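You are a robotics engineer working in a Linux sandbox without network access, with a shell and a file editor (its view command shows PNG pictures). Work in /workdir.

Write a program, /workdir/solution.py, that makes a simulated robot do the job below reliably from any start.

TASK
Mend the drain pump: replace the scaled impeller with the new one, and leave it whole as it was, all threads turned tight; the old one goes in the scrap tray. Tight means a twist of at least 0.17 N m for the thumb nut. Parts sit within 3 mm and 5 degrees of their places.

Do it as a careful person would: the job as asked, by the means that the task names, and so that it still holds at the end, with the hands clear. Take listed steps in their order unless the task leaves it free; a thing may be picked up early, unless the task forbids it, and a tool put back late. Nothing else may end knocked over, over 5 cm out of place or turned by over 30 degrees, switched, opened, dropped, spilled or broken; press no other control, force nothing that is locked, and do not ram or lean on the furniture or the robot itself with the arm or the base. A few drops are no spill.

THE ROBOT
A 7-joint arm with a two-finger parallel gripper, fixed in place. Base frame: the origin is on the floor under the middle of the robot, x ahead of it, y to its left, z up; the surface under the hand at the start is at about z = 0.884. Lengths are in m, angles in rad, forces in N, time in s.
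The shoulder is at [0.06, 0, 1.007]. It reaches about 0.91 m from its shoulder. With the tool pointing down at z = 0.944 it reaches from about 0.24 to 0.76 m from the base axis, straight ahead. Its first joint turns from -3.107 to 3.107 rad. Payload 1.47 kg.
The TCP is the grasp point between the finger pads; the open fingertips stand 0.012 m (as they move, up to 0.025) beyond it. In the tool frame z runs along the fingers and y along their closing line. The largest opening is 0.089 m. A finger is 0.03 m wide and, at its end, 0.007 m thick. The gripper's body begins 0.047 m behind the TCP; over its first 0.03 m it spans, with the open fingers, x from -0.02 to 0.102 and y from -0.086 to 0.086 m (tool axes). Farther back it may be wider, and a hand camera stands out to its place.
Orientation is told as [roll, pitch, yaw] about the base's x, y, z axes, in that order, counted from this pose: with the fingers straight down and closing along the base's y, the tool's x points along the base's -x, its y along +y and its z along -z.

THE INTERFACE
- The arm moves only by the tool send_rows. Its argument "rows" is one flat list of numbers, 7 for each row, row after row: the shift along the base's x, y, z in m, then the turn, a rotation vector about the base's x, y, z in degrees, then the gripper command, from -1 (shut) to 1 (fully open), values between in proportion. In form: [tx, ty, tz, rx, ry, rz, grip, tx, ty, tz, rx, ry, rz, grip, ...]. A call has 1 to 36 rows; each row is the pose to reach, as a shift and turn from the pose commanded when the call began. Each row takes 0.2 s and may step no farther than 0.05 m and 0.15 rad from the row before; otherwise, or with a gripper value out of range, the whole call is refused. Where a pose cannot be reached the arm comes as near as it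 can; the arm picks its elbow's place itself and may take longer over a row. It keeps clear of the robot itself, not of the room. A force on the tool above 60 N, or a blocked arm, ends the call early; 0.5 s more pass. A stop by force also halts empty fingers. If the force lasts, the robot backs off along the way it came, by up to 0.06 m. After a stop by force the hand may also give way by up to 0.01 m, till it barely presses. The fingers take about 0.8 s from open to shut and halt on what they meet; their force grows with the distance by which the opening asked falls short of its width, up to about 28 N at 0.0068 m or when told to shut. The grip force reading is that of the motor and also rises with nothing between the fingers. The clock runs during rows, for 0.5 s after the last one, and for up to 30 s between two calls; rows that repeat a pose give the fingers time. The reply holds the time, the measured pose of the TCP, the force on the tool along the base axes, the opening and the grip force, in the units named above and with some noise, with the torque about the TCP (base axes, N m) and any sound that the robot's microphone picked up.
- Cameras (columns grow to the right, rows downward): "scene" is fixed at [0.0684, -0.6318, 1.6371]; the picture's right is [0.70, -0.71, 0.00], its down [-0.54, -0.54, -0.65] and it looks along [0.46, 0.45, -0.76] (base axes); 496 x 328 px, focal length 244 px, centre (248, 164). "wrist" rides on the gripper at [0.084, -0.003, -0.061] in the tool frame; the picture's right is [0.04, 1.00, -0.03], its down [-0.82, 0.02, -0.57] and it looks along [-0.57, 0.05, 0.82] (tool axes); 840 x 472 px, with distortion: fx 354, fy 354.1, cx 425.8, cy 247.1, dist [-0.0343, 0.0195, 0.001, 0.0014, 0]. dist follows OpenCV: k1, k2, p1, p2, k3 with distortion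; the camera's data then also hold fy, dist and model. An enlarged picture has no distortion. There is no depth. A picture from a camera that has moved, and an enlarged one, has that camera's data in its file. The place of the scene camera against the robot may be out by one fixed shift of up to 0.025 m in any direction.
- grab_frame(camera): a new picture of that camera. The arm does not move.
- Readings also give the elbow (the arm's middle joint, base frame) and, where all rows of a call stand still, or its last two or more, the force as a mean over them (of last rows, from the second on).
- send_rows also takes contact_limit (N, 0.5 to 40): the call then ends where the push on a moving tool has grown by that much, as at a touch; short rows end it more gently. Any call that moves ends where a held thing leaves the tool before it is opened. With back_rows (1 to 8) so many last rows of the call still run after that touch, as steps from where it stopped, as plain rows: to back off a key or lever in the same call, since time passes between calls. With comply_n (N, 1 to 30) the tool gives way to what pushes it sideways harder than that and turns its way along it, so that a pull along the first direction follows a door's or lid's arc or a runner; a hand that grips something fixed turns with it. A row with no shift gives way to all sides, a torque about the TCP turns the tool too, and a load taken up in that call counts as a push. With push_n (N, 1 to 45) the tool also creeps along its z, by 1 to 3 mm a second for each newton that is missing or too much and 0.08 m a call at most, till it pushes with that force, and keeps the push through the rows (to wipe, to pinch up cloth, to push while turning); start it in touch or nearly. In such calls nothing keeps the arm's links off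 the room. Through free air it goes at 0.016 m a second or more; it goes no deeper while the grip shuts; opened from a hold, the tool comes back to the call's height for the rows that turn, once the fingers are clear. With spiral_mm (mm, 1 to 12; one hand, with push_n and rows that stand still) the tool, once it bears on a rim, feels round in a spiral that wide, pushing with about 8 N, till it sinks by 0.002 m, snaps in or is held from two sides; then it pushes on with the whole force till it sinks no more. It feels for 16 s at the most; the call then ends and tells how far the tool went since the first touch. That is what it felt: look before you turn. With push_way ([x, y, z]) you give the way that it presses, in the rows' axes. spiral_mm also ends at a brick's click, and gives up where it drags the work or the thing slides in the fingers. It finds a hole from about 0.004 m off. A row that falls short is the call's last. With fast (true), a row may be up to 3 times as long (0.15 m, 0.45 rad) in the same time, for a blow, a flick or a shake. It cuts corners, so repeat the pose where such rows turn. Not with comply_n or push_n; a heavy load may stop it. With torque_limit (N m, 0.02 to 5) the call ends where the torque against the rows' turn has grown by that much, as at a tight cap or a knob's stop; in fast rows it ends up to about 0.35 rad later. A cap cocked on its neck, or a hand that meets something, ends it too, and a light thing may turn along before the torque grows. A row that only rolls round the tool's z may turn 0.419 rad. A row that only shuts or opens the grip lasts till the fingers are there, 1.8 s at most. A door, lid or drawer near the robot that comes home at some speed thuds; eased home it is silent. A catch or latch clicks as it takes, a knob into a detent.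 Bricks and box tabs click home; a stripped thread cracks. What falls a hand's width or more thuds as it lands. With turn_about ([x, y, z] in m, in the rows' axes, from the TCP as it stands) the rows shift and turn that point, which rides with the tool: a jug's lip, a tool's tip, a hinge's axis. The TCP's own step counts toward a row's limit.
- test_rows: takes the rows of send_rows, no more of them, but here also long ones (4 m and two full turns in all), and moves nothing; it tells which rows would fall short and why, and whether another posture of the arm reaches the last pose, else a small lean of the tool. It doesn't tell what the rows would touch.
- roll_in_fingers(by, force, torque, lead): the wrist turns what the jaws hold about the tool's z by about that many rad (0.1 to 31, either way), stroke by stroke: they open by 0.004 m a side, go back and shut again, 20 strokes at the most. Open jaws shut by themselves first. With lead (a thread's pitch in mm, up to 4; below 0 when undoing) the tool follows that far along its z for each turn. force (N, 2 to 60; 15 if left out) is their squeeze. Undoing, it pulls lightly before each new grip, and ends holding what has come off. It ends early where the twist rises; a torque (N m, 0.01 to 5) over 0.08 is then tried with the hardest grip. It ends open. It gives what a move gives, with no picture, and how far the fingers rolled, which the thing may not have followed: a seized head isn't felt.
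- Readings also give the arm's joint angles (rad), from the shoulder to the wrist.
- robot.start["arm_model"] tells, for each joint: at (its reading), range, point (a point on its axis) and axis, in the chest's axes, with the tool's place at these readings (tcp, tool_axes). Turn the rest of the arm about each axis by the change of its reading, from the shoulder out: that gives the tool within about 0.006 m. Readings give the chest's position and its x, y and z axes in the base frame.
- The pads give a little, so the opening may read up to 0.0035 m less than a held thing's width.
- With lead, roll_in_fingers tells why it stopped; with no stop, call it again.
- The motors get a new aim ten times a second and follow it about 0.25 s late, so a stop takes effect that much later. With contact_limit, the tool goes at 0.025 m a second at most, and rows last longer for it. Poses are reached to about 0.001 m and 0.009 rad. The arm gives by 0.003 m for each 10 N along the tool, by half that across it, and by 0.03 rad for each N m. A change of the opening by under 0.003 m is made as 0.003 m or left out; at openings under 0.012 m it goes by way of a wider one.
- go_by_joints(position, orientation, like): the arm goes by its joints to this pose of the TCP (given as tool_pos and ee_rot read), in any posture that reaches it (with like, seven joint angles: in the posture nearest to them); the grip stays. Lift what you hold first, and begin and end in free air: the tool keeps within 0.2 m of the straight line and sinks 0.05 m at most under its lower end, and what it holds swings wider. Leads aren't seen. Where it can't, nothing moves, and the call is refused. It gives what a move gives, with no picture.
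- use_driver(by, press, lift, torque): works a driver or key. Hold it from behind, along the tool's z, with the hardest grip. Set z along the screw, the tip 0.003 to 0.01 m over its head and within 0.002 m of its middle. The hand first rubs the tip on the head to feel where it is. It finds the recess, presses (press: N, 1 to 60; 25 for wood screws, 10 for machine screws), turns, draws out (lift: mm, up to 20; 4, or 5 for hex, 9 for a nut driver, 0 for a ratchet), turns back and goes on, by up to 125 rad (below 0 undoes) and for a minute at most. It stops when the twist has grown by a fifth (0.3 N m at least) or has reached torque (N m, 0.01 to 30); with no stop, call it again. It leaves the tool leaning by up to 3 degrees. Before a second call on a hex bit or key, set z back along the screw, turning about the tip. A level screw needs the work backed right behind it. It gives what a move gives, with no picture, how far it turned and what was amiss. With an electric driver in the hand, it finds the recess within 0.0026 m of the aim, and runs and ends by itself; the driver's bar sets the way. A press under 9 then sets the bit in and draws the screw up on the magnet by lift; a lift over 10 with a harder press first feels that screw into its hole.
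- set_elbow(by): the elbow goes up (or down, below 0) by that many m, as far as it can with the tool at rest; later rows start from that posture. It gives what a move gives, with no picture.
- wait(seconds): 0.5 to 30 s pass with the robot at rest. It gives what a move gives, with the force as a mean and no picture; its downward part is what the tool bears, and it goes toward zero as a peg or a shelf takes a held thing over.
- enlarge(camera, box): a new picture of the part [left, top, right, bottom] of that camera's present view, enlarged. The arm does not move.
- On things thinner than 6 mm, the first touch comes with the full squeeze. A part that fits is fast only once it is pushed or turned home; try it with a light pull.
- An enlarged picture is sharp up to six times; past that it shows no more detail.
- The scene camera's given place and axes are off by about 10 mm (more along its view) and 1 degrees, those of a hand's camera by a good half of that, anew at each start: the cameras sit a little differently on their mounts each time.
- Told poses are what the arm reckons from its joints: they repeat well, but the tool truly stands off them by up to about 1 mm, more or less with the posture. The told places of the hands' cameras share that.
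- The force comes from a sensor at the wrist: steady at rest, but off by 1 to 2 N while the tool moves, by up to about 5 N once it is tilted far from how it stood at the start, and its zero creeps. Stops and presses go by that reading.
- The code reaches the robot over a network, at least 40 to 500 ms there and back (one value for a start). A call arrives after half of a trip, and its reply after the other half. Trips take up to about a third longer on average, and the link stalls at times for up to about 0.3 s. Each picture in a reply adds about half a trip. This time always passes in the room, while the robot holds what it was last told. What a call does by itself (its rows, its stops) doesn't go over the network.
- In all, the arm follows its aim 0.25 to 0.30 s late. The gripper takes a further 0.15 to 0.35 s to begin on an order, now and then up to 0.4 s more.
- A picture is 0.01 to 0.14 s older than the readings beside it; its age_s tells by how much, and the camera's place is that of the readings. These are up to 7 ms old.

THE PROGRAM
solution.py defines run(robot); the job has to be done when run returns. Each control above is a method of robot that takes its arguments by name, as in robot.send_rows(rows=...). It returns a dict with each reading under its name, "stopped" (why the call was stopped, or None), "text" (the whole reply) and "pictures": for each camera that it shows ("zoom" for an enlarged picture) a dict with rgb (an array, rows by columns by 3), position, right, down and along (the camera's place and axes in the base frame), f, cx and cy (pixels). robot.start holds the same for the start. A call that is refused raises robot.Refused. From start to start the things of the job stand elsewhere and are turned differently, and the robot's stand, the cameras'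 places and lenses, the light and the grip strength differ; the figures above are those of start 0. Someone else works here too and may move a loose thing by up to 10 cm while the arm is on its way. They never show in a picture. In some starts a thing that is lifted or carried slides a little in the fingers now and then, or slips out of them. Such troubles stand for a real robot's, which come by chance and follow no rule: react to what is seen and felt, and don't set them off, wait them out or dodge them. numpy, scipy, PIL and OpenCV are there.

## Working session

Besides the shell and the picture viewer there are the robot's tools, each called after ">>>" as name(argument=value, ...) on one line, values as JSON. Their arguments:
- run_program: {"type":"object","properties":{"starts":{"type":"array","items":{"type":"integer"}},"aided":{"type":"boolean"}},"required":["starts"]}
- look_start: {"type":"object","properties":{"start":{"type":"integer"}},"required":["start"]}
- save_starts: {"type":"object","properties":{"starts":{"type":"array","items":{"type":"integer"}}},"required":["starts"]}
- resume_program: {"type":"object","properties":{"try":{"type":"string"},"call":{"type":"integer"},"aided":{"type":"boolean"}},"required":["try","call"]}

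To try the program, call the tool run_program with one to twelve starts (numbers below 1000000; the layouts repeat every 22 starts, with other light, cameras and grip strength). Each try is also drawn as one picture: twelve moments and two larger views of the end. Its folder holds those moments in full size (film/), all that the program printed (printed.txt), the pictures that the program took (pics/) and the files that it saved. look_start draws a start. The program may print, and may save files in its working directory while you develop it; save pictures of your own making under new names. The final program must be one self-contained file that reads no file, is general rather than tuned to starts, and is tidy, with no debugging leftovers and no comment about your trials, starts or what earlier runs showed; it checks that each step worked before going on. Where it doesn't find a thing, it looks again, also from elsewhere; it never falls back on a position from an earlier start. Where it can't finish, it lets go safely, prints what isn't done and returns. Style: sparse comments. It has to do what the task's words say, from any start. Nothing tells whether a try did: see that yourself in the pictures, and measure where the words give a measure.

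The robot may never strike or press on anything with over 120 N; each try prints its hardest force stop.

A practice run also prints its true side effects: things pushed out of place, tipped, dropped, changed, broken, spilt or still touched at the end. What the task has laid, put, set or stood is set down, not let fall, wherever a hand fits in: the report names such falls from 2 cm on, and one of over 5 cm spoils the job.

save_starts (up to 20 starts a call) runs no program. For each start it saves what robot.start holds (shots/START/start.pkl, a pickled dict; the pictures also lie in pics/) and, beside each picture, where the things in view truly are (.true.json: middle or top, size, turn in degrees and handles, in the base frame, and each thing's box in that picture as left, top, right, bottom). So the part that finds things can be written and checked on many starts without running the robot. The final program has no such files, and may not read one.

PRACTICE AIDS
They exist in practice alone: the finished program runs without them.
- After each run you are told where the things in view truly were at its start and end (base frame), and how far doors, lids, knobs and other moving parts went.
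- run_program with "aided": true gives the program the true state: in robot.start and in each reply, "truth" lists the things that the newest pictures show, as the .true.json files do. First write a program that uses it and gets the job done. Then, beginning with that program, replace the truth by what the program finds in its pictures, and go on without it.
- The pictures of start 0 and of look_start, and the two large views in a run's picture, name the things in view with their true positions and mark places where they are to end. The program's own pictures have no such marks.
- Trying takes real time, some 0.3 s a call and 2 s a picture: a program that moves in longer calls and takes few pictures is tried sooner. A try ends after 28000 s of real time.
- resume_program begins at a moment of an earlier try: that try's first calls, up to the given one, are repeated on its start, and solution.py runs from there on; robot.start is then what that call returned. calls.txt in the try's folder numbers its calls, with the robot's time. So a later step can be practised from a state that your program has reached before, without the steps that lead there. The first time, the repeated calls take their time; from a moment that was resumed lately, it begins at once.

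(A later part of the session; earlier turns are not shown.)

>>> run_program(starts=[109,124,125,126,127,128,129,130,131,132], aided=true)

```text
start 109: the program ran to its end; ended at 1346 s after 660 calls; force stops 0; side effects: none; picture: runs/021_start109/film.png
truly, at the start (base frame, m): new impeller middle [0.573, -0.27, 0.889], turned 132.0 degrees; pump housing middle [0.488, -0.414, 0.953], turned -121.0 degrees; clamp plate middle [0.51, -0.427, 0.966], turned -121.0 degrees; thumb nut middle [0.534, -0.442, 0.974], turned -121.0 degrees; thumb nut middle [0.504, -0.388, 0.975], turned -163.0 degrees; thumb nut middle [0.472, -0.441, 0.974], turned -121.0 degrees
truly, at the end (base frame, m): pump housing middle [0.489, -0.414, 0.953], turned -122.0 degrees; clamp plate middle [0.511, -0.427, 0.966], turned -122.0 degrees; shaft cap middle [0.504, -0.424, 0.954], turned -119.0 degrees; thumb nut middle [0.535, -0.443, 0.978], turned -111.0 degrees; thumb nut middle [0.505, -0.388, 0.978], turned 18.0 degrees; thumb nut middle [0.472, -0.441, 0.978], turned -4.0 degrees; scaled impeller middle [0.473, -0.615, 0.893], turned 134.0 degrees; pump scrap top [0.48, -0.614, 0.884], turned 52.0 degrees; pump motor middle [0.504, -0.424, 0.926], turned -121.0 degrees; pump parts board middle [0.527, -0.417, 0.876], turned -121.0 degrees
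truly, parts that move: lantern switch turns from 0 (shut) to 60 (open) degrees: -0 at the start, -0 to -0 on the way, -0 at the end; lantern battery lid turns from 0 (shut) to 85 (open) degrees: -0 at the start, -0 to -0 on the way, -0 at the end; battery tester test button slides from 0 (shut) to 3 (open) mm: -0 at the start, -0 to -0 on the way, -0 at the end

start 124: the program ran to its end; ended at 1472 s after 688 calls; force stops 0; side effects: none; picture: runs/021_start124/film.png
truly, at the start (base frame, m): new impeller middle [0.538, -0.291, 0.901], turned 75.0 degrees; pump housing middle [0.496, -0.4, 0.965], turned -118.0 degrees; clamp plate middle [0.518, -0.412, 0.978], turned -118.0 degrees; thumb nut middle [0.543, -0.425, 0.986], turned 70.0 degrees; thumb nut middle [0.51, -0.373, 0.986], turned 167.0 degrees; thumb nut middle [0.481, -0.428, 0.987], turned -52.0 degrees; pump scrap top [0.443, -0.603, 0.896], turned 52.0 degrees; face flannel middle [0.201, -0.741, 0.886], its own corners [[0.205, -0.598, 0.886], [0.061, -0.732, 0.886], [0.196, -0.878, 0.886], [0.34, -0.743, 0.886]], 100% lying open; scrap tray middle [0.443, -0.603, 0.904], turned 52.0 degrees
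truly, at the end (base frame, m): pump housing middle [0.498, -0.402, 0.965], turned -118.0 degrees; clamp plate middle [0.52, -0.415, 0.978], turned -118.0 degrees; thumb nut middle [0.545, -0.427, 0.989], turned 148.0 degrees; thumb nut middle [0.511, -0.374, 0.989], turned -53.0 degrees; thumb nut middle [0.482, -0.43, 0.989], turned -36.0 degrees; scaled impeller middle [0.445, -0.594, 0.905], turned 131.0 degrees; pump scrap top [0.445, -0.602, 0.896], turned 52.0 degrees; pump motor middle [0.513, -0.41, 0.938], turned -118.0 degrees; pump parts board middle [0.533, -0.419, 0.888], turned -133.0 degrees
truly, parts that move: lantern battery lid turns from 0 (shut) to 85 (open) degrees: -0 at the start, -0 to -0 on the way, -0 at the end

start 125: the program ran to its end; ended at 1674 s after 763 calls; force stops 0; side effects: none; picture: runs/021_start125/film.png
truly, at the start (base frame, m): new impeller middle [0.601, -0.054, 0.898], turned -35.0 degrees; pump housing middle [0.66, -0.134, 0.963], turned -116.0 degrees; clamp plate middle [0.684, -0.146, 0.976], turned -116.0 degrees; thumb nut middle [0.71, -0.158, 0.985], turned 168.0 degrees; thumb nut middle [0.674, -0.106, 0.986], turned -66.0 degrees; thumb nut middle [0.646, -0.163, 0.985], turned -15.0 degrees; pump scrap top [0.603, -0.317, 0.892], turned 57.0 degrees; scrap tray middle [0.603, -0.317, 0.901], turned 57.0 degrees; pump motor middle [0.677, -0.142, 0.935], turned -116.0 degrees; face flannel middle [0.414, -0.524, 0.883], its own corners [[0.385, -0.383, 0.883], [0.275, -0.547, 0.883], [0.439, -0.658, 0.883], [0.549, -0.495, 0.883]], 100% lying open; pump parts board middle [0.664, -0.135, 0.884], turned -120.0 degrees
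truly, at the end (base frame, m): pump housing middle [0.637, -0.128, 0.963], turned -114.0 degrees; clamp plate middle [0.661, -0.139, 0.976], turned -114.0 degrees; thumb nut middle [0.688, -0.151, 0.989], turned 115.0 degrees; thumb nut middle [0.651, -0.099, 0.989], turned -21.0 degrees; thumb nut middle [0.625, -0.157, 0.989], turned -47.0 degrees; scaled impeller middle [0.606, -0.31, 0.902], turned 156.0 degrees; pump scrap top [0.607, -0.318, 0.892], turned 56.0 degrees; pump motor middle [0.655, -0.136, 0.935], turned -114.0 degrees; pump parts board middle [0.664, -0.135, 0.884], turned -120.0 degrees; scrap tray middle [0.607, -0.318, 0.901], turned 56.0 degrees
truly, parts that move: peg drawer slides from 0 (shut) to 400 (open) mm: 54.9 at the start, 54.9 to 54.9 on the way, 54.9 at the end; lantern switch turns from 0 (shut) to 60 (open) degrees: -0 at the start, -0 to -0 on the way, -0 at the end; battery drawer slides from 0 (shut) to 400 (open) mm: 0 at the start, 0 to 0 on the way, 0 at the end

start 126: the program ran to its end; ended at 984 s after 501 calls; force stops 0; side effects: none; picture: runs/021_start126/film.png
truly, at the start (base frame, m): new impeller middle [0.613, -0.169, 0.895], turned 137.0 degrees; pump housing middle [0.525, -0.311, 0.962], turned -111.0 degrees; clamp plate middle [0.55, -0.321, 0.975], turned -111.0 degrees; thumb nut middle [0.578, -0.332, 0.984], turned -111.0 degrees; thumb nut middle [0.537, -0.281, 0.984], turned 103.0 degrees; thumb nut middle [0.513, -0.342, 0.984], turned -111.0 degrees; pump scrap top [0.469, -0.519, 0.889], turned -127.0 degrees; pump motor middle [0.542, -0.318, 0.933], turned -111.0 degrees; pump parts board middle [0.54, -0.328, 0.881], turned -127.0 degrees
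truly, at the end (base frame, m): pump housing middle [0.526, -0.312, 0.962], turned -111.0 degrees; clamp plate middle [0.551, -0.322, 0.975], turned -111.0 degrees; thumb nut middle [0.579, -0.332, 0.988], turned -160.0 degrees; thumb nut middle [0.537, -0.281, 0.988], turned 168.0 degrees; thumb nut middle [0.514, -0.343, 0.988], turned 32.0 degrees; scaled impeller middle [0.468, -0.514, 0.899], turned 136.0 degrees; pump scrap top [0.469, -0.519, 0.889], turned -127.0 degrees; pump motor middle [0.543, -0.319, 0.933], turned -111.0 degrees; pump parts board middle [0.54, -0.328, 0.881], turned -127.0 degrees
truly, parts that move: lantern battery lid turns from 0 (shut) to 85 (open) degrees: -0 at the start, -0 to -0 on the way, -0 at the end; lantern switch turns from 0 (shut) to 60 (open) degrees: -0 at the start, -0 to -0 on the way, -0 at the end

start 127: the program ran to its end; ended at 1572 s after 855 calls; force stops 0; side effects: pump motor was pushed out of place; pump worn was dropped, not set down; picture: runs/021_start127/film.png
truly, at the start (base frame, m): new impeller middle [0.441, -0.252, 0.892], turned -160.0 degrees; pump housing middle [0.556, -0.24, 0.959], turned -115.0 degrees; clamp plate middle [0.58, -0.251, 0.972], turned -115.0 degrees; thumb nut middle [0.607, -0.263, 0.981], turned 122.0 degrees; thumb nut middle [0.57, -0.21, 0.981], turned -8.0 degrees; thumb nut middle [0.543, -0.269, 0.981], turned -49.0 degrees; pump scrap top [0.486, -0.447, 0.887], turned -22.0 degrees; pump motor middle [0.573, -0.248, 0.93], turned -115.0 degrees
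truly, at the end (base frame, m): new impeller middle [0.406, -0.299, 0.892], turned 179.0 degrees; pump housing middle [0.622, -0.132, 0.912], turned 135.0 degrees; clamp plate middle [0.36, -0.155, 0.882], turned 124.0 degrees; shaft cap middle [0.449, -0.301, 0.889], turned 50.0 degrees; thumb nut middle [0.46, -0.056, 0.885], turned 173.0 degrees; thumb nut middle [0.338, -0.259, 0.884], turned 169.0 degrees; thumb nut middle [0.297, -0.326, 0.887], turned 33.0 degrees; scaled impeller middle [0.52, -0.388, 0.897], turned 157.0 degrees; pump scrap top [0.488, -0.449, 0.887], turned -23.0 degrees; pump motor middle [0.525, -0.313, 0.93], turned 87.0 degrees; pump parts board middle [0.562, -0.254, 0.878], turned -121.0 degrees
truly, parts that move: lantern battery lid turns from 0 (shut) to 85 (open) degrees: -0 at the start, -0 to -0 on the way, -0 at the end; lantern switch turns from 0 (shut) to 60 (open) degrees: -0 at the start, -0 to -0 on the way, -0 at the end

start 128: the program ran to its end; ended at 1655 s after 1276 calls; force stops 0; side effects: none; picture: runs/021_start128/film.png
truly, at the start (base frame, m): new impeller middle [0.587, -0.306, 0.893], turned 126.0 degrees; pump housing middle [0.473, -0.369, 0.959], turned -127.0 degrees; clamp plate middle [0.494, -0.385, 0.972], turned -127.0 degrees; thumb nut middle [0.518, -0.402, 0.981], turned -127.0 degrees; thumb nut middle [0.492, -0.343, 0.982], turned 171.0 degrees; thumb nut middle [0.454, -0.394, 0.982], turned -126.0 degrees; pump scrap top [0.416, -0.595, 0.888], turned 48.0 degrees
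truly, at the end (base frame, m): new impeller middle [0.591, -0.309, 0.893], turned 126.0 degrees; pump housing middle [0.501, -0.389, 0.959], turned -65.0 degrees; clamp plate middle [0.525, -0.378, 0.972], turned -65.0 degrees; shaft cap middle [0.519, -0.381, 0.96], turned -66.0 degrees; thumb nut middle [0.532, -0.239, 0.897], turned 125.0 degrees; thumb nut middle [0.489, -0.359, 0.986], turned -120.0 degrees; thumb nut middle [0.515, -0.418, 0.982], turned -65.0 degrees; scaled impeller middle [0.518, -0.381, 0.943], turned -66.0 degrees; pump scrap top [0.422, -0.599, 0.888], turned 48.0 degrees; pump motor middle [0.519, -0.381, 0.931], turned -66.0 degrees; pump parts board middle [0.495, -0.4, 0.879], turned -127.0 degrees
truly, parts that move: lantern switch turns from 0 (shut) to 60 (open) degrees: -0 at the start, -0 to -0 on the way, -0 at the end; lantern battery lid turns from 0 (shut) to 85 (open) degrees: -0 at the start, -0 to -0 on the way, -0 at the end

start 129: the program ran to its end; ended at 1801 s after 1313 calls; force stops 0; side effects: pump motor was pushed out of place; picture: runs/021_start129/film.png
truly, at the start (base frame, m): new impeller middle [0.551, -0.441, 0.889], turned -98.0 degrees; pump housing middle [0.403, -0.472, 0.953], turned -120.0 degrees; clamp plate middle [0.425, -0.485, 0.966], turned -120.0 degrees; thumb nut middle [0.45, -0.499, 0.975], turned -170.0 degrees; thumb nut middle [0.419, -0.444, 0.975], turned -78.0 degrees; thumb nut middle [0.387, -0.499, 0.976], turned 58.0 degrees; pump scrap top [0.309, -0.664, 0.884], turned -43.0 degrees; rechargeable battery middle [0.647, -0.145, 0.882], turned -87.0 degrees; rechargeable battery middle [0.649, -0.177, 0.882], turned -87.0 degrees
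truly, at the end (base frame, m): new impeller middle [0.55, -0.443, 0.889], turned -97.0 degrees; pump housing middle [0.389, -0.564, 0.953], turned 83.0 degrees; clamp plate middle [0.363, -0.561, 0.966], turned 83.0 degrees; shaft cap middle [0.371, -0.562, 0.954], turned 83.0 degrees; thumb nut middle [0.507, -0.364, 0.893], turned 150.0 degrees; thumb nut middle [0.217, -0.427, 0.884], turned -88.0 degrees; thumb nut middle [0.393, -0.533, 0.979], turned -87.0 degrees; pump scrap top [0.309, -0.681, 0.884], turned -37.0 degrees; pump parts board middle [0.415, -0.506, 0.875], turned -136.0 degrees; pump motor middle [0.371, -0.562, 0.926], turned 83.0 degrees
truly, parts that move: lantern battery lid turns from 0 (shut) to 85 (open) degrees: -0 at the start, -0 to -0 on the way, -0 at the end; lantern switch turns from 0 (shut) to 60 (open) degrees: -0 at the start, -0 to -0 on the way, -0 at the end

start 130: the program ran to its end; ended at 1110 s after 491 calls; force stops 0; side effects: none; picture: runs/021_start130/film.png
truly, at the start (base frame, m): new impeller middle [0.586, -0.347, 0.899], turned 98.0 degrees; pump housing middle [0.499, -0.438, 0.968], turned -134.0 degrees; clamp plate middle [0.518, -0.457, 0.982], turned -134.0 degrees; thumb nut middle [0.54, -0.479, 0.991], turned 28.0 degrees; thumb nut middle [0.522, -0.414, 0.992], turned 138.0 degrees; thumb nut middle [0.475, -0.462, 0.991], turned 39.0 degrees; pump scrap top [0.339, -0.592, 0.894], turned 27.0 degrees
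truly, at the end (base frame, m): pump housing middle [0.47, -0.413, 0.968], turned -134.0 degrees; clamp plate middle [0.49, -0.431, 0.982], turned -133.0 degrees; thumb nut middle [0.513, -0.452, 0.995], turned 42.0 degrees; thumb nut middle [0.493, -0.388, 0.995], turned 68.0 degrees; thumb nut middle [0.447, -0.437, 0.995], turned -4.0 degrees; scaled impeller middle [0.338, -0.589, 0.903], turned 148.0 degrees; pump scrap top [0.338, -0.594, 0.894], turned 28.0 degrees; pump motor middle [0.484, -0.426, 0.939], turned -133.0 degrees; pump parts board middle [0.495, -0.455, 0.885], turned -150.0 degrees; scrap tray middle [0.338, -0.594, 0.902], turned 28.0 degrees
truly, parts that move: lantern switch turns from 0 (shut) to 60 (open) degrees: -0 at the start, -0 to -0 on the way, -0 at the end

start 131: the program ran to its end; ended at 1242 s after 653 calls; force stops 0; side effects: none; picture: runs/021_start131/film.png
truly, at the start (base frame, m): new impeller middle [0.573, -0.27, 0.889], turned 132.0 degrees; pump housing middle [0.488, -0.414, 0.953], turned -121.0 degrees; clamp plate middle [0.51, -0.427, 0.966], turned -121.0 degrees; thumb nut middle [0.534, -0.442, 0.974], turned -121.0 degrees; thumb nut middle [0.504, -0.388, 0.975], turned -163.0 degrees; thumb nut middle [0.472, -0.441, 0.974], turned -121.0 degrees; pump scrap top [0.479, -0.614, 0.884], turned 52.0 degrees
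truly, at the end (base frame, m): pump housing middle [0.488, -0.414, 0.953], turned -121.0 degrees; clamp plate middle [0.497, -0.426, 0.966], turned 119.0 degrees; shaft cap middle [0.504, -0.424, 0.955], turned -83.0 degrees; thumb nut middle [0.534, -0.442, 0.978], turned -169.0 degrees; thumb nut middle [0.504, -0.387, 0.978], turned 147.0 degrees; thumb nut middle [0.472, -0.441, 0.978], turned -173.0 degrees; scaled impeller middle [0.473, -0.611, 0.893], turned 133.0 degrees; pump scrap top [0.479, -0.614, 0.884], turned 52.0 degrees; pump motor middle [0.503, -0.423, 0.926], turned -121.0 degrees; pump parts board middle [0.527, -0.417, 0.876], turned -121.0 degrees
truly, parts that move: lantern battery lid turns from 0 (shut) to 85 (open) degrees: -0 at the start, -0 to -0 on the way, -0 at the end; lantern switch turns from 0 (shut) to 60 (open) degrees: -0 at the start, -0 to -0 on the way, -0 at the end; battery tester test button slides from 0 (shut) to 3 (open) mm: -0 at the start, -0 to -0 on the way, -0 at the end

start 132: the program ran to its end; ended at 1385 s after 678 calls; force stops 0; side effects: none; picture: runs/021_start132/film.png
truly, at the start (base frame, m): new impeller middle [0.532, -0.337, 0.902], turned 22.0 degrees; pump housing middle [0.411, -0.401, 0.967], turned -128.0 degrees; clamp plate middle [0.432, -0.417, 0.981], turned -128.0 degrees; thumb nut middle [0.455, -0.435, 0.99], turned 60.0 degrees; thumb nut middle [0.431, -0.376, 0.989], turned -128.0 degrees; thumb nut middle [0.392, -0.426, 0.989], turned -128.0 degrees; pump scrap top [0.355, -0.586, 0.897], turned 45.0 degrees
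truly, at the end (base frame, m): pump housing middle [0.442, -0.405, 0.967], turned 116.0 degrees; clamp plate middle [0.419, -0.416, 0.981], turned 112.0 degrees; thumb nut middle [0.455, -0.435, 0.992], turned 120.0 degrees; thumb nut middle [0.431, -0.376, 0.992], turned 51.0 degrees; thumb nut middle [0.392, -0.427, 0.992], turned 0.0 degrees; scaled impeller middle [0.355, -0.581, 0.906], turned 124.0 degrees; pump scrap top [0.355, -0.587, 0.897], turned 45.0 degrees; pump motor middle [0.426, -0.413, 0.939], turned -128.0 degrees; pump parts board middle [0.446, -0.419, 0.888], turned -135.0 degrees
truly, parts that move: lantern battery lid turns from 0 (shut) to 85 (open) degrees: -0 at the start, -0 to -0 on the way, -0 at the end; lantern switch turns from 0 (shut) to 60 (open) degrees: -0 at the start, -0 to -0 on the way, -0 at the end
```

```bash
cd /workdir && ls && wc -l src/*.py && cat ev.sh lg.sh build.sh && ls -d */021* 2>/dev/null | head -20
```

```text
__pycache__
base.py
build.sh
cal7.pkl
core.py
e1.py
e2.py
e3.py
e4.py
e5.py
e6.py
e7.py
ev.sh
fuzz.py
fuzz2.py
lg.sh
lib.py
log.txt
mont.py
p.py
p1.py
pics
runs
shots
solution.py
src
src_015
src_016
start0
t_cal.py
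t_cap.py
t_col.py
t_dim.py
t_fork.py
t_free.py
t_gl.py
t_h.py
t_lay.py
t_leads.py
t_nut.py
t_q.py
t_room.py
t_v.py
t_w.py
t_wb.py
t_wb2.py
t_wb3.py
t_x.py
t_x2.py
tab.py
view
vt.py
   152 src/a_cam.py
   148 src/b1_find.py
   151 src/b2_fit.py
    96 src/b3_parts.py
   220 src/c_arm.py
   322 src/d_bench.py
    75 src/dbg.py
   238 src/e_handle.py
   415 src/f_job.py
   104 src/old_b2.py
   153 src/old_c_arm.py
   155 src/x_cycle.py
    33 src/x_drop.py
     7 src/x_elbow.py
    20 src/x_nut.py
     9 src/x_pop.py
    19 src/x_pry.py
    13 src/x_stuck.py
    64 src/x_tight.py
  2394 total
#!/bin/bash
# ev.sh run [from to] [pattern]: event lines with call numbers
awk -v a=${2:-0} -v b=${3:-99999} '/^#/{n=substr($1,2)+0} /^=|^REF/&&n>=a&&n<=b{print n, substr($0,2)}' runs/$1/log.txt | grep -E "${4:-.}" | sed 's/  */ /g' | cut -c1-${W:-130}
#!/bin/bash
# lg.sh run from to [exclude]
awk -v a=$2 -v b=$3 '/^#/{n=substr($1,2)+0} n>=a&&n<=b' runs/$1/log.txt | grep -v "enlarge\|grab_fr\|${4:-zzzz}" | sed "s/<[a-z_]*//; s/ cycle / /; s/{'fast': True}/f/; s/'contact_limit': /cl/; s/'torque_limit': /tl/; s/'push_n': /push/; s/ r [-0-9.]* [-0-9.]* / y/; s/ q [-0-9.]* [-0-9.]*//; s/stopped in row \([0-9]*\): the \(force\|torque\|twist\).*/STOP\1/; s/  */ /g" | cut -c1-${W:-150}
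#!/bin/bash
cat src/a_cam.py src/b1_find.py src/b2_fit.py src/b3_parts.py src/c_arm.py src/d_bench.py src/e_handle.py src/f_job.py > core.py
cat core.py "$@" > solution.py; python -m py_compile solution.py && wc -l core.py
runs/021_start109
runs/021_start124
runs/021_start125
runs/021_start126
runs/021_start127
runs/021_start128
runs/021_start129
runs/021_start130
runs/021_start131
runs/021_start132
```

```bash
cd /workdir && cat src/f_job.py
```

```text
NUT_GAP = 0.0315  # opening that clears a nut
STROKE = 2 * ROLL_LIMIT
PITCH = 0.0007 / (2 * np.pi)  # rise of a nut for each radian
TIGHT, TIGHT_ENOUGH = 0.28, 0.21  # N m


class Repair(Handling):
    """The steps of the job. Each can be begun anew after a mishap."""

    free_turn = 0.0  # of a nut from the tip of its stud to short of the plate, as learnt in undoing them

    def steps(self):
        bench = self.bench
        return [
            ("find the new impeller", bench.seek, bench.new),
            *((f"take off the {part.name}", self.remove, part)
              for part in (*bench.nuts, bench.plate, bench.housing, bench.cap)),
            ("put the scaled impeller in the scrap tray", self.scrap, bench.old),
            ("clear the motor of loose parts", self.clear_motor, (*bench.nuts, bench.cap)),
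            *((f"fit the {part.name}", self.refit, part)
              for part in (bench.new, bench.cap, bench.housing, bench.plate)),
            *(("screw on the thumb nut", self.screw_on, nut) for nut in bench.nuts),
            ("turn the thumb nuts tight", self.tighten, bench.nuts),
            ("put the pump back in its place", self.put_back, bench.home)]

    def attempt(self, step, thing):
        for tries_left in reversed(range(8)):
            try:
                self.let_go()
                if isinstance(thing, Part) and thing not in self.bench.parts:
                    return None
                self.bench.survey()
                return step(thing)
            except (Trouble, self.arm.robot.Refused) as trouble:
                if not tries_left:
                    raise
                print(f"Trying again: {trouble}")

    def over_shaft(self, width):
        """Looks at the pump from over its middle, with the fingers clear of the studs."""
        bench = self.bench
        bench.travel(at_height(bench.pump.foot, bench.height(122)), self.shaft_yaw(), width=width)
        bench.check_pump()

    def shaft_yaw(self):
        return self.arm.yaw_like(bearing(self.bench.pump.axes[:, 0]), 2 * np.pi / 3, 1.05, self.bench.pump.foot)

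    def slide_pump(self, goal):
        """Slides the pump over the board by its outlet."""
        bench, arm = self.bench, self.arm
        self.over_shaft(0.04)
        pump, handle = bench.pump, np.array([-54, 0, 52]) * bench.mm
        tips, turn = pump.foot + pump.axes @ handle, bearing(pump.axes.T @ goal.axes[:, 0])
        yaw = arm.yaw_like(bearing(-pump.axes[:, 0]), 2 * np.pi, 0, tips)
        bench.travel(at_height(tips, bench.height(85)), yaw)
        if arm.lower(tips, 4, 0.005) or arm.grip(0, 2) < 0.012:
            raise Trouble("the fingers have missed the outlet")
        way = [dict(to=pump.foot + share * (goal.foot - pump.foot) + turned(UP * share * turn) @ pump.axes @ handle
                    + UP * 0.0012, yaw=yaw + share * turn, step=0.004, turn=0.05) for share in np.linspace(0, 1, 7)]
        arm.go(*way, contact_limit=18)
        arm.go(dict(to=arm.tip, hold=2))
        arm.grip(0.04)
        shift = at_height(arm.tip - way[-1]["to"], 0)
        bench.pump = goal._replace(foot=goal.foot + shift)
        self.over_shaft(0.04)

    def draw_near(self):
        """Slides the pump toward the robot if the upright hand does not reach over all its nuts."""
        bench = self.bench
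        far = max((bench.seat(nut) for nut in bench.nuts), key=lambda seat: apart(seat, SHOULDER))
        beyond = apart(far, SHOULDER) - reach(bench.height(124))
        if beyond < 0:
            return
        goal = bench.pump._replace(foot=bench.pump.foot - outward(far) * (beyond + 0.008))
        for part in bench.parts:
            if not part.seated and part is not bench.old and apart(part.fit.foot, goal.foot) < 0.115:
                bench.room = np.minimum(bench.room, bench.plan.distance(goal.foot) - 0.11)
                self.take(part)
                self.park()
        self.slide_pump(goal)

    def put_back(self, home):
        def within(distance, angle):
            pump = self.bench.pump
            return apart(pump.foot, home.foot) < distance and abs(bearing(pump.axes.T @ home.axes[:, 0])) < angle

        for _ in range(3):
            if not within(0.002, 0.035):
                self.slide_pump(home)
        if not within(0.02, 0.2):
            raise Trouble("the pump does not slide back")

    def pry_cap(self):
        """Levers up a cap that holds more than the motor weighs, with a finger resting on a stud."""
        bench, arm = self.bench, self.arm
        arm.grip(bench.cap.grip[1] + MARGIN)
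        self.over_shaft(arm.width)
        yaw, pivot = self.shaft_yaw() + 0.35, at_height(bench.pump.foot, bench.height(79))

        def leaning(angle, up=0.0):
            lean = pitched(yaw, angle)
            return dict(to=pivot + UP * up + 0.007 * tool_axes(yaw, lean)[:, 2], yaw=yaw, lean=lean, hold=2)

        arm.go(leaning(0.55, 0.035), leaning(0.55, 0.02))
        arm.go(dict(leaning(0.55), step=0.003), contact_limit=3)
        arm.grip(0, 2)
        for angle in np.arange(0.57, 1.0, 0.02):
            arm.go(leaning(angle))
            if "pop" in arm.reading["text"] or np.linalg.norm(arm.force) > 25:
                break
        arm.grip(bench.cap.grip[1] + MARGIN)
        arm.go(dict(to=arm.aim + UP * 0.03, step=0.01))

    def take_off(self, part):
        """Lifts a part off the middle of the pump."""
        bench, arm = self.bench, self.arm
        for _ in range(3):
            self.over_shaft(part.grip[1] + MARGIN)
            tips = bench.seat(part) + UP * part.grip[0]
            arm.go(dict(to=bench.seat(part) + 2 * part.shape.middle + UP * 0.008, yaw=self.shaft_yaw(), hold=2))
            arm.tare()
            self.close_on(part, tips, part.grip[1])
            tips = arm.tip
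            if self.draw_off(part, 0.008, 20):
                if part is bench.plate and bench.has_risen(bench.housing, arm.tip[2] - tips[2]):
                    arm.lower(tips)
                    bench.note_clinging()
                    raise Trouble("the clamp plate clings to the housing")
                return self.lift_clear(part, arm.tip[2] - tips[2])
            if part is not bench.cap:
                break
            self.pry_cap()
        raise Trouble(f"the {part.name} does not come off")

    def lift_clear(self, part, risen):
        bench, arm = self.bench, self.arm
        bench.note_held(part, bench.pump._replace(foot=bench.seat(part) + UP * risen))
        arm.go(dict(to=arm.aim + UP * max(part.entry + 0.003 - risen, 0), step=0.004),
               dict(to=in_reach(arm.aim + UP * (part.entry + 0.015 - risen)), step=0.008, hold=2))
        bench.place_pump(self.inspect(0.066 if part.keyed else 0.045))

    def over_nut(self, nut, yaw):
        """Looks at the pump from over a nut. Gives the place of the tips for spinning it, just over the inlet."""
        bench = self.bench
        bench.travel(at_height(bench.seat(nut), bench.height(122)), yaw, width=NUT_GAP)
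        bench.check_pump()
        return at_height(bench.seat(nut), bench.height(104) + 0.0016)

    def wrench(self, nut, way, enough, force=0):
        """Turns a nut in small steps, pressing the pump onto the board once it resists. Gives the twists felt."""
        bench, arm = self.bench, self.arm
        yaw = arm.yaw_like(bearing(bench.seat(nut) - bench.pump.foot), np.pi, 0, bench.seat(nut)) - way * 0.45
        tips = at_height(self.over_nut(nut, yaw), bench.height(101.5))
        arm.go(dict(to=tips + UP * 0.014, hold=2))
        arm.tare()
        self.close_on(nut, tips, nut.grip[1])
        arm.press(force)
        twists, turn, strained = [], 0.0, 0.0
        while turn < 0.88 and strained < 0.36 and not enough(twists):
            if not force and max(twists, default=0) > 0.07:
                force = 14
                arm.press(force)
            step = 0.05 if max(twists[-3:], default=1) > 0.15 else 0.1 if force else 0.14
            arm.go(dict(yaw=arm.yaw + way * step))
            twists.append(-way * arm.twist)
            turn, strained = turn + step, strained + step * (twists[-1] > 0.17)
        arm.press(0)
        arm.grip(NUT_GAP)
        return twists

    def spin(self, nut, tips, turn):
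        """One long stroke on a free-running nut; gives how far it went."""
        arm, way = self.arm, np.sign(turn)
        yaw = arm.yaw_for(way * ROLL_LIMIT, tips)
        arm.go(dict(width=NUT_GAP, hold=1), dict(to=tips), dict(yaw=yaw), fast=True)
        arm.tare()
        self.pinch(nut, nut.grip[1], 0)
        arm.go(dict(to=tips + UP * turn * 0.0001, yaw=yaw + turn), fast=True, torque_limit=0.13)
        return abs(arm.yaw - yaw)

    def unscrew(self, nut):
        def loose(twists):
            return len(twists) >= 4 and max(twists[-4:]) < 0.1

        self.draw_near()
        if not any(loose(self.wrench(nut, 1, loose)) for _ in range(8)):
            raise Trouble("the thumb nut does not come loose")
        tips = at_height(self.bench.seat(nut), self.bench.height(104) + 0.0016)
        undone = 0.0
        for stroke in range(18):
            made = self.spin(nut, tips, STROKE)
            undone += made
            if made < STROKE - 0.1:
                self.arm.grip(NUT_GAP)
                tips = self.over_nut(nut, self.arm.yaw)
            elif stroke >= 2:
                if self.draw_off(nut, 0.003, nut.weight):
                    return self.lift_clear(nut, 0.003 + PITCH * max(undone, self.free_turn))
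                self.free_turn = max(self.free_turn, undone - 0.8)
        raise Trouble("the thumb nut does not come off")

    def take(self, part):
        if part.lost:
            self.bench.seek(part)
        if not part.seated:
            self.pick(part)
        elif part in self.bench.nuts:
            self.unscrew(part)
        else:
            self.take_off(part)

    def fetch(self, part):
        """Takes a loose part squarely, standing it up first if need be."""
        for _ in range(6):
            self.take(part)
            if self.square():
                return
            self.park()
        raise Trouble(f"the {part.name} cannot be taken squarely")

    def remove(self, part):
        """Sets a part aside. One that has fallen into a tight corner is left there till the motor is bare."""
        if part.lost:
            self.bench.seek(part)
        if part.seated or part.keyed or not self.bench.old.seated or self.choose_grasp(part)[1] > 0.0005:
            self.take(part)
            self.park()
        if part.lost:
            self.bench.seek(part)

    def clear_motor(self, parts):
        for part in parts:
            if part.seated or apart(part.fit.foot, self.bench.pump.foot) < 0.07:
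                self.remove(part)

    def scrap(self, part):
        bench, arm = self.bench, self.arm
        if bench.tray is None and not any(bench.place_tray(view) for view in bench.views()):
            raise Trouble("the scrap tray is not to be seen")
        self.take(part)
        middle = bench.tray.mean(0)
        yaw = max((arm.yaw_for(roll, middle) for roll in (-2.5, 2.5)),
                  key=lambda yaw: heading(yaw) @ (bench.pump.foot - middle))
        bench.travel(at_height(middle, bench.safe_height()), yaw)
        if not bench.place_tray(arm.look()):
            bench.tray = None
            raise Trouble("the scrap tray is not where it was")
        middle = at_height(bench.tray.mean(0), bench.board + 0.004)
        place = middle - 0.008 * outward(middle)
        self.set_down(place, yaw, lean_to_reach(place + UP * 0.04))
        bench.travel(at_height(middle, bench.safe_height()), yaw)
        bench.place_tray(arm.look())
        if part.lost:
            bench.seek(part)
        if apart(part.middle(part.fit), bench.tray.mean(0)) > 0.045:
            raise Trouble("the scaled impeller lies beside the tray")

    def line_up(self, goal):
        """Brings the foot of the held part to this point, and turns a keyed one like the motor."""
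        bench, arm, part = self.bench, self.arm, self.bench.held
        for gain in (1.0, 0.8, 0.6, 0.6):
            fit = bench.pose(part)
            turn = bearing(fit.axes.T @ bench.pump.axes[:, 0]) * part.keyed
            if gain < 1 and apart(goal, fit.foot) < 0.0004 and abs(turn) < 0.01:
                break
            arm.go(dict(to=arm.aim + gain * (goal - fit.foot), yaw=arm.yaw + gain * turn, step=0.006, hold=2))

    def insert(self, part, play):
        """Fetches a part and slips it over its pin, till it is within the play of its seat."""
        bench, arm = self.bench, self.arm
        self.fetch(part)
        seat = bench.seat(part)
        yaw = arm.yaw_for(-ROLL_LIMIT, seat) if part in bench.nuts else self.shaft_yaw()
        if part.keyed:
            turn = bearing(bench.pose(part).axes.T @ bench.pump.axes[:, 0])
            yaw = arm.yaw_like(arm.yaw + turn, 2 * np.pi, 0, seat)
        bench.travel(seat + UP * (part.entry + 0.012 + bench.hold.foot[2]), yaw)
        for nudge in ((0, 0), (0, 0), (1, 0), (-1, 0), (0, 1), (0, -1)):
            sight = self.inspect(0.066 if part.keyed else 0.042)
            if not self.square():
                raise Trouble(f"the {part.name} has shifted in the fingers")
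            if not bench.place_pump(sight):
                self.park()
                self.over_shaft(0.06)
                raise Trouble("the pump was not where it had been")
            seat = bench.seat(part)
            self.line_up(seat + UP * (part.entry + 0.002) + arm.axes[:, :2] @ nudge * 0.0011)
            arm.tare()
            home = arm.aim + UP * (seat - bench.pose(part).foot)[2]
            arm.lower(home - UP * 0.002, 4 if part.keyed else 2)
            if part.push and bench.pose(part).foot[2] - seat[2] < 0.006:
                arm.press(part.push)
                arm.go(dict(hold=3))
            self.require_hold()
            if bench.pose(part).foot[2] - seat[2] < play:
                return
            arm.go(dict(to=in_reach(home + UP * (part.entry + 0.008)), step=0.004, hold=2))
        raise Trouble(f"the {part.name} does not go on")

    def snap_home(self, cap):
        """Presses on the cap with shut fingers, ever harder, till it is heard or felt to snap in."""
        arm, top = self.arm, self.bench.seat(cap) + 2 * cap.shape.middle
        arm.grip(0.003)
        arm.go(dict(to=top + UP * 0.01, hold=2))
        arm.tare()
        if not arm.lower(top - UP * 0.004):
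            raise Trouble("the shaft cap is not on its shaft")
        heights = []
        for force in (10, 17, 24, 31, 38, 44, 49):
            arm.press(force)
            heights.append(arm.tip[2])
            snapped = "snap" in arm.heard or (heights[0] - heights[-1] > 0.0012 and heights[-1] < top[2] + 0.0004)
            if snapped:
                break
        arm.press(0)
        arm.go(dict(to=top + UP * 0.01), dict(to=top + UP * 0.025, width=0.04, hold=2))
        if not snapped:
            raise Trouble("the shaft cap does not snap in")

    def refit(self, part):
        bench, arm = self.bench, self.arm
        arm.heard = ""
        self.insert(part, 0.0036 if part is bench.cap else 0.0024)
        self.release()
        if part is bench.cap:
            self.snap_home(part)
        part.seated, part.lost = True, False
        sight = bench.sight(part.middle(bench.pose(part)), 0.055)
        bench.place_pump(sight)
        start = sight.search(part.shape, grid(bench.seat(part), 0.006, 0.001), bench.pump.axes)
        fit = refine([sight], part.shape, start, LEVEL)
        if fit.score < 0.24 or apart(fit.foot, bench.seat(part)) > 0.0016:
            bench.note_lost(part)
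            raise Trouble(f"the {part.name} does not sit right")

    def start_nut(self, nut):
        """Sets a nut on its stud and gives it the first stroke, round its own axis."""
        bench, arm = self.bench, self.arm
        self.insert(nut, max(0.0022 + PITCH * self.free_turn, 0.0062))
        axis = at_height(bench.pose(nut).foot, max(arm.aim[2], bench.height(104) + 0.0012))
        offset, yaw = at_height(arm.tip - axis, 0), arm.yaw
        arm.go(*(dict(to=axis + turned(UP * turn) @ offset, yaw=yaw + turn) for turn in np.linspace(0, -STROKE, 8)),
               fast=True, torque_limit=0.13)
        self.require_hold()
        bench.note_lost(nut)
        nut.seated, nut.lost, nut.wound = True, False, yaw - arm.yaw
        arm.grip(NUT_GAP)

    def screw_on(self, nut):
        """Runs a nut down to just over the plate, which one nut alone would tilt."""
        self.draw_near()
        if nut.lost:
            self.bench.seek(nut)
        if not nut.seated:
            self.start_nut(nut)
        tips, stops = self.over_nut(nut, self.arm.yaw), 0
        while nut.wound < self.free_turn - 0.5 and stops < (5 if nut.wound < self.free_turn - 3 else 1):
            wanted = min(STROKE, self.free_turn - nut.wound)
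            made = self.spin(nut, tips, -wanted)
            nut.wound += made
            if 2.5 * STROKE < nut.wound < 3.6 * STROKE and self.draw_off(nut, 0.003, nut.weight):
                self.lift_clear(nut, 0.003 + PITCH * self.free_turn)
                raise Trouble("the thumb nut has not taken the thread")
            if made < wanted - 0.1:
                self.arm.grip(NUT_GAP)
                tips, stops = self.over_nut(nut, self.arm.yaw), stops + 1
        self.arm.grip(NUT_GAP)
        if nut.wound < 0.6 * self.free_turn:
            self.remove(nut)
            raise Trouble("the thumb nut binds on its thread")

    def tighten(self, nuts):
        """Goes round the nuts, a stroke on each, till all prove tight in one lap."""
        peaks = {nut: [0.0] for nut in nuts}

        def tight(twists):
            return sum(twist > TIGHT for twist in twists) >= 2 or max(twists, default=0) > TIGHT + 0.05

        def gets_tight(nut):
            twists = self.wrench(nut, -1, tight, 17 * (max(peaks[nut]) > 0.07))
            peaks[nut].append(max(twists))
            return tight(twists) or min(peaks[nut][-3:]) > TIGHT_ENOUGH

        for nut in nuts:
            if not nut.seated:
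                self.screw_on(nut)
        slack = nuts
        for _ in range(36):
            whole_lap = len(slack) == len(nuts)
            slack = [nut for nut in slack if not gets_tight(nut)]
            if whole_lap and not slack and all(seen[-2] > TIGHT_ENOUGH for seen in peaks.values()):
                return self.over_shaft(0.06)
            slack = slack or nuts
        raise Trouble("the thumb nuts do not get tight")


def run(robot):
    repair, left = None, [("find the pump and replace its impeller",)]
    try:
        repair = Repair(Bench(Arm(robot)))
        left = repair.steps()
        while left:
            repair.attempt(*left[0][1:])
            left.pop(0)
        print("The pump is mended.")
    except (Trouble, robot.Refused) as trouble:
        print(f"Giving up: {trouble}. Not done: {'; '.join(step[0] for step in left)}.")
    for _ in range(3 if repair else 0):
        try:
            repair.let_go()
            return repair.bench.withdraw()
        except (Trouble, robot.Refused) as trouble:
            print(f"The hand is not clear yet: {trouble}")
```

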